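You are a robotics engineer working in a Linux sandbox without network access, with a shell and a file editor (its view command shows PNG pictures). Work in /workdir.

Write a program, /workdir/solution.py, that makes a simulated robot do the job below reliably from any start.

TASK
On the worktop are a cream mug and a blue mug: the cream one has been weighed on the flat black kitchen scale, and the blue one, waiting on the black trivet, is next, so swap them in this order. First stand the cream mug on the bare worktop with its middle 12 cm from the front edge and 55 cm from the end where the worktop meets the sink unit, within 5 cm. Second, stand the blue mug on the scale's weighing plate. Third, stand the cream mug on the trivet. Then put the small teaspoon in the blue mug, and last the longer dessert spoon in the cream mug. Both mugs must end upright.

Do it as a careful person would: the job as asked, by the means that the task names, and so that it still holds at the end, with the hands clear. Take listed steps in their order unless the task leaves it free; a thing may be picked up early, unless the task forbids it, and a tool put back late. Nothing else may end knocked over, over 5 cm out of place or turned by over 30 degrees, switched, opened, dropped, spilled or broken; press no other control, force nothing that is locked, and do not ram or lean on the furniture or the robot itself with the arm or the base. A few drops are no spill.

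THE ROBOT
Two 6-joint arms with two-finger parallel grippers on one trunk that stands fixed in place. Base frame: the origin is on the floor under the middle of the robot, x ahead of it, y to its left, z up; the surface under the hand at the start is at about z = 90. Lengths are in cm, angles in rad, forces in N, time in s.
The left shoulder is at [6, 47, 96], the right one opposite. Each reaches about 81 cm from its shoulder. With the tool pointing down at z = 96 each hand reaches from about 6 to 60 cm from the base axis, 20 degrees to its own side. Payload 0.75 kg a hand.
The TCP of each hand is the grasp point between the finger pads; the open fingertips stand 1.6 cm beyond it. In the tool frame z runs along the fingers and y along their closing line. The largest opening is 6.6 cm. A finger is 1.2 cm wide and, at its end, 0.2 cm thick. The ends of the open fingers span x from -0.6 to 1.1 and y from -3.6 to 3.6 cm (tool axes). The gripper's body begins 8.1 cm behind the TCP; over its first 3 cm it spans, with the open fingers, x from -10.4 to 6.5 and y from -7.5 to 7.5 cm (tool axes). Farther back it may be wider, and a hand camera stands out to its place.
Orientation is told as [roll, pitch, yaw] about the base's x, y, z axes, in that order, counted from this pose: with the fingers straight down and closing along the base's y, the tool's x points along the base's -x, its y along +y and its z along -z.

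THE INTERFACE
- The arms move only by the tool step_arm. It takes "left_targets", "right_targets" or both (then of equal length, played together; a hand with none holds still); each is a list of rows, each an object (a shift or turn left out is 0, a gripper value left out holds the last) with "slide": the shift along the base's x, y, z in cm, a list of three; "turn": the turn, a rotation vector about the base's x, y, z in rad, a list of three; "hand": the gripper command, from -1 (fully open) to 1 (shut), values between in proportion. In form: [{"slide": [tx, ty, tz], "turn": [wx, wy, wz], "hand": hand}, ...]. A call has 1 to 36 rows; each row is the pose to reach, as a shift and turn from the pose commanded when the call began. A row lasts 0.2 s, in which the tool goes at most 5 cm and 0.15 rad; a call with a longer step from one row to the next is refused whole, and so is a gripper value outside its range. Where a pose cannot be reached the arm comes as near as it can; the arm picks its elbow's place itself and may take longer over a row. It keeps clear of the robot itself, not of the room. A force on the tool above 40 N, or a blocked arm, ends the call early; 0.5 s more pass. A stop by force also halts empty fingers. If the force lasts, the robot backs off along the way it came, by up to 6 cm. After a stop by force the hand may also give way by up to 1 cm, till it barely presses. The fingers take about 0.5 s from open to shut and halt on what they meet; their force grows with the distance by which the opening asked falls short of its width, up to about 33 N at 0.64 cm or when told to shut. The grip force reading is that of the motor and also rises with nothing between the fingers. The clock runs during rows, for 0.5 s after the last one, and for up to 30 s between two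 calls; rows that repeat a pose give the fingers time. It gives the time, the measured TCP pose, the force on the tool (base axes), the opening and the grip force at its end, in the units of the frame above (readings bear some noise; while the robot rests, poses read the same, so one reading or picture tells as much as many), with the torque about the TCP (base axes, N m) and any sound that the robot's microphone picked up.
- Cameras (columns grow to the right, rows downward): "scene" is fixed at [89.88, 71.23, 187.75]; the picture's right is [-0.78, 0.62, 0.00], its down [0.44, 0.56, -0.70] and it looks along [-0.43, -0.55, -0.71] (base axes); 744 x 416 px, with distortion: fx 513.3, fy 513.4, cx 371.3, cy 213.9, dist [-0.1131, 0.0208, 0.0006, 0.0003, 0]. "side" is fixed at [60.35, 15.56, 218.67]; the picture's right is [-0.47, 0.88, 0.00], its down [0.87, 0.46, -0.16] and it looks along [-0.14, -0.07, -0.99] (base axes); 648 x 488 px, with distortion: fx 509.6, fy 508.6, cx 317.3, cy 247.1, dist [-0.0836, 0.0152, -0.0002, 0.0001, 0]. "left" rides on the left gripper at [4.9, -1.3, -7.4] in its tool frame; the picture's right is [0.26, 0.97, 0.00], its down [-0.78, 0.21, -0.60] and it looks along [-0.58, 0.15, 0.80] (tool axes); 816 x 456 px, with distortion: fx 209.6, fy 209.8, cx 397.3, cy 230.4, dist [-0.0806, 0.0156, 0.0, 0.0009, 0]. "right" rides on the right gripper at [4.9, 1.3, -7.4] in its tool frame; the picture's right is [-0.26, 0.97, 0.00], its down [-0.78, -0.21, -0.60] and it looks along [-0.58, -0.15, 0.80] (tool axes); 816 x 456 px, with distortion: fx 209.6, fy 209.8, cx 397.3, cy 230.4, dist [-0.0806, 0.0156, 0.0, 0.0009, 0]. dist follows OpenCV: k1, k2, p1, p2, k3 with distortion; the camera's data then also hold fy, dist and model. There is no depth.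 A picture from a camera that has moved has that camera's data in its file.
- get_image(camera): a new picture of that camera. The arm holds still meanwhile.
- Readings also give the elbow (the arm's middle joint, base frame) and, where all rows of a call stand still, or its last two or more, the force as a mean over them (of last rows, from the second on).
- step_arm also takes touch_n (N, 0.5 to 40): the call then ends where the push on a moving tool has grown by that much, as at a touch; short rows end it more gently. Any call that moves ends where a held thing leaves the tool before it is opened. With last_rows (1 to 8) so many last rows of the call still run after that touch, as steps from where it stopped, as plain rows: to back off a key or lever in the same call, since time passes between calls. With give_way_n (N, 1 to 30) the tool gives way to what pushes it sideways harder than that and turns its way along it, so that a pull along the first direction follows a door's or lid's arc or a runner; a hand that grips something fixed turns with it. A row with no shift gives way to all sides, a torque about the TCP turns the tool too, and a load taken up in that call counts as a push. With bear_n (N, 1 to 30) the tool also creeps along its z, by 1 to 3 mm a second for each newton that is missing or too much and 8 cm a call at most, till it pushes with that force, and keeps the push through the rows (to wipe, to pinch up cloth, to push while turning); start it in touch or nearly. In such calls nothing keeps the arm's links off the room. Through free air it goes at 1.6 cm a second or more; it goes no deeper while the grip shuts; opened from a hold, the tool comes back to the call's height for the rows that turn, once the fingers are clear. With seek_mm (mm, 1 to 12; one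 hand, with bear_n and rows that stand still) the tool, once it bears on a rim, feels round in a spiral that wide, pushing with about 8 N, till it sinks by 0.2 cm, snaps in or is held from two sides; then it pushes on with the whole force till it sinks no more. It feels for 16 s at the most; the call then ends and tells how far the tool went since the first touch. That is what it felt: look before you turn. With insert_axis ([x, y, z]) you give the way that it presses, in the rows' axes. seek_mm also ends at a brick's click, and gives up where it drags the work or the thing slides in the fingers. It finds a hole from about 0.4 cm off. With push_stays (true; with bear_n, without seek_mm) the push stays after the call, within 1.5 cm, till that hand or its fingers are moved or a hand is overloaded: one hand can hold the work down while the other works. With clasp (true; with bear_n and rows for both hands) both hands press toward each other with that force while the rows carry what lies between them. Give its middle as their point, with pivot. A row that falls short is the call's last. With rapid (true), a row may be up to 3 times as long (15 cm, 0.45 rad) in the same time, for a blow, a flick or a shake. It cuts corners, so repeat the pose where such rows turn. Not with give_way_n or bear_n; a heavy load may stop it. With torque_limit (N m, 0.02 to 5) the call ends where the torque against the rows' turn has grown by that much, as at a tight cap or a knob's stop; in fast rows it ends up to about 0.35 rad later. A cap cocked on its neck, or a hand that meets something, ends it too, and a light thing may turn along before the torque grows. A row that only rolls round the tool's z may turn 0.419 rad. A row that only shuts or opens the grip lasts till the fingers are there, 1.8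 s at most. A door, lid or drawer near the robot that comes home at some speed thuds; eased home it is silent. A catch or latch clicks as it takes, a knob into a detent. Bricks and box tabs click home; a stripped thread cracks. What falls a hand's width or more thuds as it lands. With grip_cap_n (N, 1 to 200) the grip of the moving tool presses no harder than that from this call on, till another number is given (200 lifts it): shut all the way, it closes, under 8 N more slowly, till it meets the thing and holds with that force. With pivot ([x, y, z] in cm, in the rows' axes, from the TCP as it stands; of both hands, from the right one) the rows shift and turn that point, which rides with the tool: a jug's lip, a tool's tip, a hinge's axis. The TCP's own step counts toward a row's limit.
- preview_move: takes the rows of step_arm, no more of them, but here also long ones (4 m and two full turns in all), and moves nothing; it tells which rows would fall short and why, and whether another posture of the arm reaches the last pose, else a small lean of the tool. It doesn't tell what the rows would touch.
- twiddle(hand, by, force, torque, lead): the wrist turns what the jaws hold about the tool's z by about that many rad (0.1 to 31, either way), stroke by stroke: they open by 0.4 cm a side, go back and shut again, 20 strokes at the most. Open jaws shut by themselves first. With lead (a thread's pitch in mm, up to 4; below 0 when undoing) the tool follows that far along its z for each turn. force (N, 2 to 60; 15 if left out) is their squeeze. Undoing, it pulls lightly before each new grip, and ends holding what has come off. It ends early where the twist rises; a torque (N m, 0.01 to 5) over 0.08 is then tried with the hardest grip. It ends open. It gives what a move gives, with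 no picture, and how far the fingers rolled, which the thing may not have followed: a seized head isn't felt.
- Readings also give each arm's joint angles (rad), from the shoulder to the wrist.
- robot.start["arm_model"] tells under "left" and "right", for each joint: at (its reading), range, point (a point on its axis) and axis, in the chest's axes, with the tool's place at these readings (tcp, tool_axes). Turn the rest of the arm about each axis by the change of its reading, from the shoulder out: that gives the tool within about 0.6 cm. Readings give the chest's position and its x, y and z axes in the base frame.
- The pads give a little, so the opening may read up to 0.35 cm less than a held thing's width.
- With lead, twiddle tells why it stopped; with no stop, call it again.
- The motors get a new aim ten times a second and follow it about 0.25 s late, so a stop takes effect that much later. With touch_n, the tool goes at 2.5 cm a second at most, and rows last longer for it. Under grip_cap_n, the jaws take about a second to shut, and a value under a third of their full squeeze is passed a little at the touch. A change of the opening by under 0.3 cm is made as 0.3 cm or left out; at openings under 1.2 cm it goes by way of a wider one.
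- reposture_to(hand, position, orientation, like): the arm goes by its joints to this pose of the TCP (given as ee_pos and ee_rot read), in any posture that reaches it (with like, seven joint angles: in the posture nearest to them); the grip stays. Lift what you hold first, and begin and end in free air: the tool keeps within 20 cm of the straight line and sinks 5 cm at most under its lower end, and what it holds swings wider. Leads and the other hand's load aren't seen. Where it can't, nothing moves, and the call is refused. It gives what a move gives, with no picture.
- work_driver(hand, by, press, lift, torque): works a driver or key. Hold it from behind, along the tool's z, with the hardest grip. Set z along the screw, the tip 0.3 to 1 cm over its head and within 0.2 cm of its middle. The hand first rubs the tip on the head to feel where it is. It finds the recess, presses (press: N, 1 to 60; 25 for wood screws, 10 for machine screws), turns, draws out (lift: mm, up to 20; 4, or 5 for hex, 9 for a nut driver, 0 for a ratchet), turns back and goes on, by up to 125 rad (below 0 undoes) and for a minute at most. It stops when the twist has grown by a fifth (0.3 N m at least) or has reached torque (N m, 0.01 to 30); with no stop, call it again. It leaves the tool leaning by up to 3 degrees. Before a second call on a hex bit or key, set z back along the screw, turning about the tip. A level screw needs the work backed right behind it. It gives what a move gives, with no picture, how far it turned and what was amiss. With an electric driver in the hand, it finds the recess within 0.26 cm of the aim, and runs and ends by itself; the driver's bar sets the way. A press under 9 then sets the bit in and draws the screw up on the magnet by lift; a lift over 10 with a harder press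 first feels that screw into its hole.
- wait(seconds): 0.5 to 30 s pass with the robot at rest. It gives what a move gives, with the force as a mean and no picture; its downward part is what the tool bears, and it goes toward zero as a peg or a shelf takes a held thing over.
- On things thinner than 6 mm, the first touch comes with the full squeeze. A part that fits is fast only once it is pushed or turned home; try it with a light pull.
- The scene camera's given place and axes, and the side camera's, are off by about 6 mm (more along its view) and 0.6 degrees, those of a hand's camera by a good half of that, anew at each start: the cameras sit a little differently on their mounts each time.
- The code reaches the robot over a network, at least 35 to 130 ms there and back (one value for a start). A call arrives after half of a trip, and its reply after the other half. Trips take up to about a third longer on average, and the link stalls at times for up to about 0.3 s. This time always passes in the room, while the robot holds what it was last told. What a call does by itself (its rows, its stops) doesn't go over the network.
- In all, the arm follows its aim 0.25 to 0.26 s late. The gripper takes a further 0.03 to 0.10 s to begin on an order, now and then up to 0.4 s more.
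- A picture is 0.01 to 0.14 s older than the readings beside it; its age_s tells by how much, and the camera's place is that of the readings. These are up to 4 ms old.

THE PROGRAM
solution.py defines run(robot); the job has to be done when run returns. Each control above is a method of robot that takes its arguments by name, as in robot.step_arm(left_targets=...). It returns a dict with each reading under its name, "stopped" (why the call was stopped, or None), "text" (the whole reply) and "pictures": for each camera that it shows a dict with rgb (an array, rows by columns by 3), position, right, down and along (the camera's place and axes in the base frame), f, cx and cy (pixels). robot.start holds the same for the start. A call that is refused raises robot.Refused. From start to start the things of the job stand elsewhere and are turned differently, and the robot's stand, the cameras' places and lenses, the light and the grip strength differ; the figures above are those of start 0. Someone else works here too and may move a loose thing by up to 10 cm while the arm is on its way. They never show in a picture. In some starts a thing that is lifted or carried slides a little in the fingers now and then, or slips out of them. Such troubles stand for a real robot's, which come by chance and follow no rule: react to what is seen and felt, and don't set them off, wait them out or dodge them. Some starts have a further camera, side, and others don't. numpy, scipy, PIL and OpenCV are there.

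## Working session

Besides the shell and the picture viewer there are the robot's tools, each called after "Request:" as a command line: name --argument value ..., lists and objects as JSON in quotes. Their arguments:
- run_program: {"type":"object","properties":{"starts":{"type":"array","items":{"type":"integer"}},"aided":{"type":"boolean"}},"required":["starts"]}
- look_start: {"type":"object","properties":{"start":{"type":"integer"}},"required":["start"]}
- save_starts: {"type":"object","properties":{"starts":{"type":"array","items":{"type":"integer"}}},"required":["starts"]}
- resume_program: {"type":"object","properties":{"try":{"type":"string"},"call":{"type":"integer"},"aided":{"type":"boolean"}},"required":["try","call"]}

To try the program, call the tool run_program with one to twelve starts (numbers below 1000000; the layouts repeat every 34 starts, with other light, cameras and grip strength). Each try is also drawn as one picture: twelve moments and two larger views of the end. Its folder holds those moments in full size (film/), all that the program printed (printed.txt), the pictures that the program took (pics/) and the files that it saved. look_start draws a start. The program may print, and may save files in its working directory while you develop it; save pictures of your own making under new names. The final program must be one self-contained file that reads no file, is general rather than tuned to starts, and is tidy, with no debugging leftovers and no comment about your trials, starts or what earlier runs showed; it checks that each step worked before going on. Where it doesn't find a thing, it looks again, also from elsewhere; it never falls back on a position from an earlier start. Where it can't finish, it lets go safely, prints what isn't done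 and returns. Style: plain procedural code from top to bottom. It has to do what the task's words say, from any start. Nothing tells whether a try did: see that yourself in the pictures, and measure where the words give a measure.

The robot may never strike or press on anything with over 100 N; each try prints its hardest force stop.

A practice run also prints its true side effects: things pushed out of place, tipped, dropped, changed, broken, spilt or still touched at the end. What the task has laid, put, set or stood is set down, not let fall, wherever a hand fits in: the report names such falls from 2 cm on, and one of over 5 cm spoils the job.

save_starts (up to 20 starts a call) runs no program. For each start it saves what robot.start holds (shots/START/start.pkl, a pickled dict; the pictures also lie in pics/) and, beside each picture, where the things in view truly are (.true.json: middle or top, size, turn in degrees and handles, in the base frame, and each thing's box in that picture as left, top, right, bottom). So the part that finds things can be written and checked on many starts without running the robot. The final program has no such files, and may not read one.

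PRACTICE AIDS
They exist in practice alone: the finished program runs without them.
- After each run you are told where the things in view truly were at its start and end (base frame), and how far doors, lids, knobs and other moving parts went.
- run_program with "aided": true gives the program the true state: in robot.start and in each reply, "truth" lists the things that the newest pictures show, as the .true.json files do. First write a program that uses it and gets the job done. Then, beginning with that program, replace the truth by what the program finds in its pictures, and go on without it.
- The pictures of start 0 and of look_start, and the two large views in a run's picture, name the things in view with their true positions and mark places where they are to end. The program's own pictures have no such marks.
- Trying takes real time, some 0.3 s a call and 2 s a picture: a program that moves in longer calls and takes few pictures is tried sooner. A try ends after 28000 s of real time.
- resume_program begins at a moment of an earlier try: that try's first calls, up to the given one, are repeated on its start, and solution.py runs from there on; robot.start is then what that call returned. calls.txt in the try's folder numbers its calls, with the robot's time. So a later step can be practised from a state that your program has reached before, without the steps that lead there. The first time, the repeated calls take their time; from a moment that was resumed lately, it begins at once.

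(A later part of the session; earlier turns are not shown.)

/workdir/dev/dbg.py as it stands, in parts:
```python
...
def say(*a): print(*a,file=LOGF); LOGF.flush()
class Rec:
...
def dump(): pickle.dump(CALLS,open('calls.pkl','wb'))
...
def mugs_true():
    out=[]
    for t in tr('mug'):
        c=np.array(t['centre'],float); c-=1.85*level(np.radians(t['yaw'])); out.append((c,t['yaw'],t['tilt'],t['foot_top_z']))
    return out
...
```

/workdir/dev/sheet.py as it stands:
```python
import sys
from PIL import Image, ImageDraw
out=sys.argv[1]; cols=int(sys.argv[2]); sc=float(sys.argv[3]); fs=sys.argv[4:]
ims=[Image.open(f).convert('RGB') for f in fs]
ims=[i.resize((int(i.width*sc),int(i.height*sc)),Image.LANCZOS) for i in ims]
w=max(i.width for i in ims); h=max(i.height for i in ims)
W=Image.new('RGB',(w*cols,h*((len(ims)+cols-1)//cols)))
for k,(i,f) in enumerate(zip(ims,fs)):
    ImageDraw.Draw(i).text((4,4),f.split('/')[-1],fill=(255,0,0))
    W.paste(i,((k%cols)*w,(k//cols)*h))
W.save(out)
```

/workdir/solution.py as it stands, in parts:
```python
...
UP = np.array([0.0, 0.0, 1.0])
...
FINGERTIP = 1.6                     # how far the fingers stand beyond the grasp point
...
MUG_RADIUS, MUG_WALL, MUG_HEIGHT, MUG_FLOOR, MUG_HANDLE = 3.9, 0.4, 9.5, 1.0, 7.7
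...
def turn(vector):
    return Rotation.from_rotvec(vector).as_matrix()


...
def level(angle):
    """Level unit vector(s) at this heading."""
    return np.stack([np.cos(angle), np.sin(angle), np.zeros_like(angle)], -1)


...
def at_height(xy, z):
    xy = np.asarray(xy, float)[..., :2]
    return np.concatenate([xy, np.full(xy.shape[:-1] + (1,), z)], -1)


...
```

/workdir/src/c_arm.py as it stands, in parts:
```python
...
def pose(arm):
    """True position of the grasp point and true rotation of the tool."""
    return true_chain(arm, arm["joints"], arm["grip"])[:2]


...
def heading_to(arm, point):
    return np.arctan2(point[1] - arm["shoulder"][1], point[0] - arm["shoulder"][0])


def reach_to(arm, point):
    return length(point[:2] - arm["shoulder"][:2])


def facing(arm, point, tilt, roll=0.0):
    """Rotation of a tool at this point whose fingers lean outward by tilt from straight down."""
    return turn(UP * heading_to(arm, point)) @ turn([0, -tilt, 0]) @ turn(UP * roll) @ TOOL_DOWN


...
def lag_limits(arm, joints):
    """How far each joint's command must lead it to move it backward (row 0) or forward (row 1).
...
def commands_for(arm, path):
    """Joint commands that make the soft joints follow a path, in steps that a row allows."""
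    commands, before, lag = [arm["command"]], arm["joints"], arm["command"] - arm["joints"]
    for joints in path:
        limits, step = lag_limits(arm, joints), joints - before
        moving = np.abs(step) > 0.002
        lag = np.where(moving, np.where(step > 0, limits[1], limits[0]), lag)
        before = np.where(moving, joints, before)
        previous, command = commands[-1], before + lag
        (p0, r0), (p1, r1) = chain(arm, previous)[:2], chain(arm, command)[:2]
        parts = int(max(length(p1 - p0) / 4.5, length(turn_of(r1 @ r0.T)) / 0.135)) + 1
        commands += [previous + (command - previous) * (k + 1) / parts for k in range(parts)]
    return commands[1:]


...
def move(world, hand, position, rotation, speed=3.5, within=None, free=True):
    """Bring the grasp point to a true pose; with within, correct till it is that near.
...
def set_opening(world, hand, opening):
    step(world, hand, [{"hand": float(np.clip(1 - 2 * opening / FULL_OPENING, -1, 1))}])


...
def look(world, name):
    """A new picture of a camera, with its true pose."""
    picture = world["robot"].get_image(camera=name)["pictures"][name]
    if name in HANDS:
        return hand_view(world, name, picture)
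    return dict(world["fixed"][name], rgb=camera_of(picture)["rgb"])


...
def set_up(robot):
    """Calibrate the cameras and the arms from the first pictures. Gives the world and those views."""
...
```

```bash
cd /workdir && python - <<'E'
s=open('src/c_arm.py').read()
old='''    commands, before, lag = [arm["command"]], arm["joints"], arm["command"] - arm["joints"]
'''
new='''    commands, before = [arm["command"]], arm["joints"]
    lag = np.clip(arm["command"] - before, *(lag_limits(arm, before) + [[-0.006], [0.006]]))
'''
assert old in s
s=s.replace(old,new)
open('src/c_arm.py','w').write(s)
E
cat > dev/e4.py <<'E'
def rim_pose(arm,centre,rim,tilt,side,depth):
    a=heading_to(arm,centre)
    near=-0.7/np.cos(tilt); far=depth*np.sin(tilt)+0.5*np.cos(tilt)
    half=(far-near)/2; inner=np.sqrt((MUG_RADIUS-MUG_WALL)**2-half**2); lat=(inner+MUG_RADIUS)/2
    a+=side*np.arcsin(lat/reach_to(arm,centre))
    u,n=level(a),level(a+np.pi/2)*side
    p=at_height(centre,rim)+n*lat+u*((depth-FINGERTIP)*np.sin(tilt)-(far+near)/2)-UP*(depth-FINGERTIP)*np.cos(tilt)
    return p,facing(arm,p,tilt)
def run(robot):
    robot=Rec(robot)
    world,views=set_up(robot)
    h='left'; arm=world['arms'][h]
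    M=lambda:max(mugs_true(),key=lambda m:m[0][1])
    c0=M()[0]
    for tilt,depth in ((40,2.0),(40,2.6),(40,3.2),(40,4.0),(50,1.8),(50,2.4),(50,3.0),(50,3.8),(58,1.8),(58,2.4),(58,3.0)):
        tilt=np.radians(tilt); c,yaw=M()[:2]
        g,R=rim_pose(arm,c,101.3,tilt,1,depth)
        if pose(arm)[0][2]>112:
            hov=g+UP*6-level(heading_to(arm,g))*4
            move(world,h,hov+4*UP,R); look(world,h); move(world,h,hov,R,within=0.4); look(world,h); look(world,'scene')
        set_opening(world,h,3.0)
        move(world,h,g+3*UP,R,within=0.25)
        move(world,h,g,R,speed=1.5,free=False)
        set_opening(world,h,0); w=arm['opening']; m0=M()
        arm['load']=1
        move(world,h,g+2.5*UP,R,speed=1.5); m1=M(); w1=arm['opening']
        q=g+2.5*UP-8*level(heading_to(arm,g))
        move(world,h,q,R,speed=2)
        Q=turn(UP*np.radians(-90-m1[1])*0.8); g2=at_height(c0,g[2])+Q@(g-at_height(c,g[2]))
        move(world,h,g2+2.5*UP,Q@R,speed=2); m2=M()
        move(world,h,g2-0.2*UP,Q@R,speed=1,free=False); m3=M()
        set_opening(world,h,3.0); arm['load']=0
        move(world,h,g2+4*UP,Q@R,speed=1.5)
        say('RES',round(np.degrees(tilt)),depth,'w',w,w1,'yaw',yaw,m0[1],m1[1],m2[1],'tilt',m0[2],m1[2],m2[2],m3[2],'shift',m1[0]-c,'F',LAST['r'][h+'_grasp_force'])
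    dump()
E
cat src/[abc]_*.py dev/dbg.py dev/e4.py > solution.py
```

```text
(no output)
```

Request:
run_program --starts '[0,34]' --aided true

```text
start 0: the program ran to its end; ended at 181 s after 121 calls; force stops 0; side effects: none; picture: runs/007_start0/film.png
truly, at the start (base frame, cm): mug middle [49.8, 9.3, 96.5], turned -90.0 degrees; clear worktop end top [55.0, 24.0, 90.0], turned -90.0 degrees; mug middle [50.0, -8.7, 96.5], turned -90.0 degrees; kitchen scale pan top [49.8, 11.1, 91.8], turned -90.0 degrees; trivet top [50.0, -6.9, 91.8], turned -90.0 degrees; teaspoon middle [28.8, 25.0, 90.7], turned 156.0 degrees; spoon middle [29.9, -18.7, 90.9], turned 174.0 degrees; new carbon filter middle [63.0, -55.0, 90.3], its own corners [[45.1, -29.0, 90.4], [45.2, -81.2, 90.4], [80.9, -81.2, 90.4], [81.0, -28.9, 90.4]], 100% lying open; top drawer unit drawer middle [45.7, -57.7, 77.8], slid to 0.0 (shut 0.0, open 47.5); new grease filter middle [63.0, -55.0, 90.1], its own corners [[45.1, -29.0, 90.1], [45.2, -81.2, 90.1], [80.9, -81.2, 90.1], [80.9, -28.9, 90.1]], 100% lying open
truly, at the end (base frame, cm): mug middle [51.8, 8.6, 96.5], turned -76.0 degrees; clear worktop end top [55.0, 24.0, 90.0], turned -90.0 degrees; mug middle [50.0, -8.7, 96.5], turned -90.0 degrees; kitchen scale pan top [49.8, 11.1, 91.8], turned -90.0 degrees; trivet top [50.0, -6.9, 91.8], turned -90.0 degrees; teaspoon middle [28.8, 25.0, 90.7], turned 156.0 degrees; spoon middle [29.9, -18.7, 90.9], turned 174.0 degrees; kitchen scale middle [48.0, 11.1, 90.9], turned -90.0 degrees; kitchen scale tare button middle [39.4, 5.6, 91.9], slid to -0.0 (shut 0.0, open 0.2); trivet middle [50.0, -6.9, 90.9], turned -90.0 degrees; new carbon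 filter middle [63.0, -55.0, 90.3], its own corners [[45.1, -29.0, 90.4], [45.2, -81.2, 90.4], [80.9, -81.2, 90.4], [81.0, -28.9, 90.4]], 100% lying open; top drawer unit drawer middle [45.7, -57.7, 77.8], slid to 0.0 (shut 0.0, open 47.5); new grease filter middle [63.0, -55.0, 90.1], its own corners [[45.1, -29.0, 90.1], [45.2, -81.2, 90.1], [80.9, -81.2, 90.1], [80.9, -28.9, 90.1]], 100% lying open; saucepan middle [93.5, 15.1, 96.7], turned -90.0 degrees
truly, parts that move: top drawer unit drawer slides from 0 (shut) to 475 (open) mm: 0 at the start, 0 to 0 on the way, 0 at the end; kitchen scale tare button slides from 0 (shut) to 2 (open) mm: -0 at the start, -0 to -0 on the way, -0 at the end

start 34: the program ran to its end; ended at 193 s after 127 calls; force stops 0; side effects: none; picture: runs/007_start34/film.png
truly, at the start (base frame, cm): mug middle [49.8, 9.3, 96.5], turned -90.0 degrees; clear worktop end top [55.0, 24.0, 90.0], turned -90.0 degrees; mug middle [50.0, -8.7, 96.5], turned -90.0 degrees; kitchen scale pan top [49.8, 11.1, 91.8], turned -90.0 degrees; trivet top [50.0, -6.9, 91.8], turned -90.0 degrees; teaspoon middle [28.8, 25.0, 90.7], turned 156.0 degrees; spoon middle [29.9, -18.7, 90.9], turned 174.0 degrees; new carbon filter middle [63.0, -55.0, 90.3], its own corners [[45.1, -29.0, 90.4], [45.2, -81.2, 90.4], [80.9, -81.2, 90.4], [81.0, -28.9, 90.4]], 100% lying open; top drawer unit drawer middle [45.7, -57.7, 77.8], slid to 0.0 (shut 0.0, open 47.5); new grease filter middle [63.0, -55.0, 90.1], its own corners [[45.1, -29.0, 90.1], [45.2, -81.2, 90.1], [80.9, -81.2, 90.1], [80.9, -28.9, 90.1]], 100% lying open
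truly, at the end (base frame, cm): mug middle [52.2, 7.1, 96.5], turned -62.0 degrees; clear worktop end top [55.0, 24.0, 90.0], turned -90.0 degrees; mug middle [50.0, -8.7, 96.5], turned -90.0 degrees; kitchen scale pan top [49.8, 11.1, 91.8], turned -90.0 degrees; trivet top [50.0, -6.9, 91.8], turned -90.0 degrees; teaspoon middle [28.8, 25.0, 90.7], turned 156.0 degrees; spoon middle [29.9, -18.7, 90.9], turned 174.0 degrees; kitchen scale middle [48.0, 11.1, 90.9], turned -90.0 degrees; kitchen scale tare button middle [39.4, 5.6, 91.9], slid to -0.0 (shut 0.0, open 0.2); trivet middle [50.0, -6.9, 90.9], turned -90.0 degrees; new carbon filter middle [63.0, -55.0, 90.3], its own corners [[45.1, -29.0, 90.4], [45.2, -81.2, 90.4], [80.9, -81.2, 90.4], [81.0, -28.9, 90.4]], 100% lying open; top drawer unit drawer middle [45.7, -57.7, 77.8], slid to 0.0 (shut 0.0, open 47.5); saucepan middle [93.5, 15.1, 96.7], turned -90.0 degrees; new grease filter middle [63.0, -55.0, 90.1], its own corners [[45.1, -29.0, 90.1], [45.2, -81.2, 90.1], [80.9, -81.2, 90.1], [80.9, -28.9, 90.1]], 100% lying open
truly, parts that move: top drawer unit drawer slides from 0 (shut) to 475 (open) mm: 0 at the start, 0 to 0 on the way, 0 at the end; kitchen scale tare button slides from 0 (shut) to 2 (open) mm: -0 at the start, -0 to -0 on the way, -0 at the end
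```

```bash
cd /workdir && grep -h -E "RES|STOP|SOUND" runs/007_*/log.txt | cut -c1-200
```

```text
RES 40 2.0 w 0.54 0.54 yaw -90.0 -91.0 -92.0 -90.0 tilt 1 1 1 1 shift [-0.04 -0.2   3.2 ] F 0.0
RES 40 2.6 w 0.62 0.62 yaw -90.0 -94.0 -95.0 -90.0 tilt 2 3 3 3 shift [-0.04 -0.01  3.2 ] F 0.0
RES 40 3.2 w 0.79 0.67 yaw -88.0 -93.0 -88.0 -90.0 tilt 2 7 6 7 shift [ 0.5 -0.3  3.2] F 0.0
RES 40 4.0 w 0.92 0.81 yaw -86.0 -88.0 -84.0 -89.0 tilt 1 4 4 4 shift [ 0.24 -0.31  2.6 ] F 0.1
RES 50 1.8 w 0.65 0.64 yaw -79.0 -79.0 -79.0 -87.0 tilt 0 2 3 2 shift [ 0.3 -0.2  3. ] F 0.1
RES 50 2.4 w 0.72 0.69 yaw -87.0 -90.0 -88.0 -90.0 tilt 1 3 3 3 shift [ 0.23 -0.1   2.7 ] F 0.1
RES 50 3.0 w 0.93 0.68 yaw -90.0 -97.0 -88.0 -90.0 tilt 2 9 9 10 shift [ 0.54 -0.5   3.  ] F 0.1
RES 50 3.8 w 1.14 0.85 yaw -74.0 -80.0 -74.0 -87.0 tilt 1 6 6 7 shift [ 0.3 -0.4  2.6] F 0.1
RES 58 1.8 w 0.79 0.74 yaw -76.0 -83.0 -80.0 -88.0 tilt 2 4 4 4 shift [ 0.33 -0.17  3.  ] F 0.0
RES 58 2.4 w 0.79 0.72 yaw -88.0 -90.0 -87.0 -89.0 tilt 1 3 3 3 shift [ 0.27 -0.1   2.7 ] F 0.1
RES 58 3.0 w 1.03 0.75 yaw -89.0 -94.0 -83.0 -89.0 tilt 1 9 9 10 shift [ 0.91 -0.61  2.6 ] F 0.1
RES 40 2.0 w 0.55 0.55 yaw -90.0 -87.0 -88.0 -89.0 tilt 0 1 2 1 shift [ 0.34 -0.2   2.7 ] F 0.1
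RES 40 2.6 w 0.7 0.67 yaw -90.0 -84.0 -85.0 -89.0 tilt 0 2 2 0 shift [ 0.34 -0.11  3.  ] F 0.1
RES 40 3.2 w 0.86 0.74 yaw -89.0 -90.0 -85.0 -89.0 tilt 1 6 6 5 shift [ 0.37 -0.51  3.1 ] F 0.2
RES 40 4.0 w 1.1 0.6 yaw -73.0 -76.0 -63.0 -85.0 tilt 1 13 13 13 shift [ 0.8  -0.72  3.1 ] F 0.1
RES 50 1.8 w 0.6 0.6 yaw -63.0 -59.0 -59.0 -83.0 tilt 0 2 2 1 shift [0.39 0.14 2.3 ] F 0.0
RES 50 2.4 w 0.84 0.79 yaw -82.0 -85.0 -83.0 -89.0 tilt 1 4 3 4 shift [ 0.33 -0.2   2.9 ] F 0.0
RES 50 3.0 w 0.96 0.74 yaw -88.0 -94.0 -85.0 -89.0 tilt 1 10 9 10 shift [ 0.9  -0.71  2.8 ] F 0.0
RES 50 3.8 w 1.15 0.67 yaw -71.0 -75.0 -63.0 -84.0 tilt 1 11 11 12 shift [ 1.16 -0.9   2.3 ] F 0.1
RES 58 1.8 w 0.91 0.6 yaw -69.0 -73.0 -63.0 -85.0 tilt 2 10 9 9 shift [ 0.92 -0.48  3.3 ] F 0.0
RES 58 2.4 w 1.06 0.55 yaw -81.0 -91.0 -72.0 -86.0 tilt 1 16 16 17 shift [ 1.42 -1.17  3.  ] F 0.0
RES 58 3.0 w 1.13 0.55 yaw -53.0 -61.0 -44.0 -81.0 tilt 2 15 14 16 shift [ 1.38 -1.19  2.5 ] F 0.0
```

```bash
cd /workdir && df -h . | tail -1; python dev/sheet.py v/s.png 3 0.68 shots/{2,6,7,8,12,13,22,30,33}/pics/000_scene.png
```

```text
/dev/vda        252G  2.2G   80G   3% /
```

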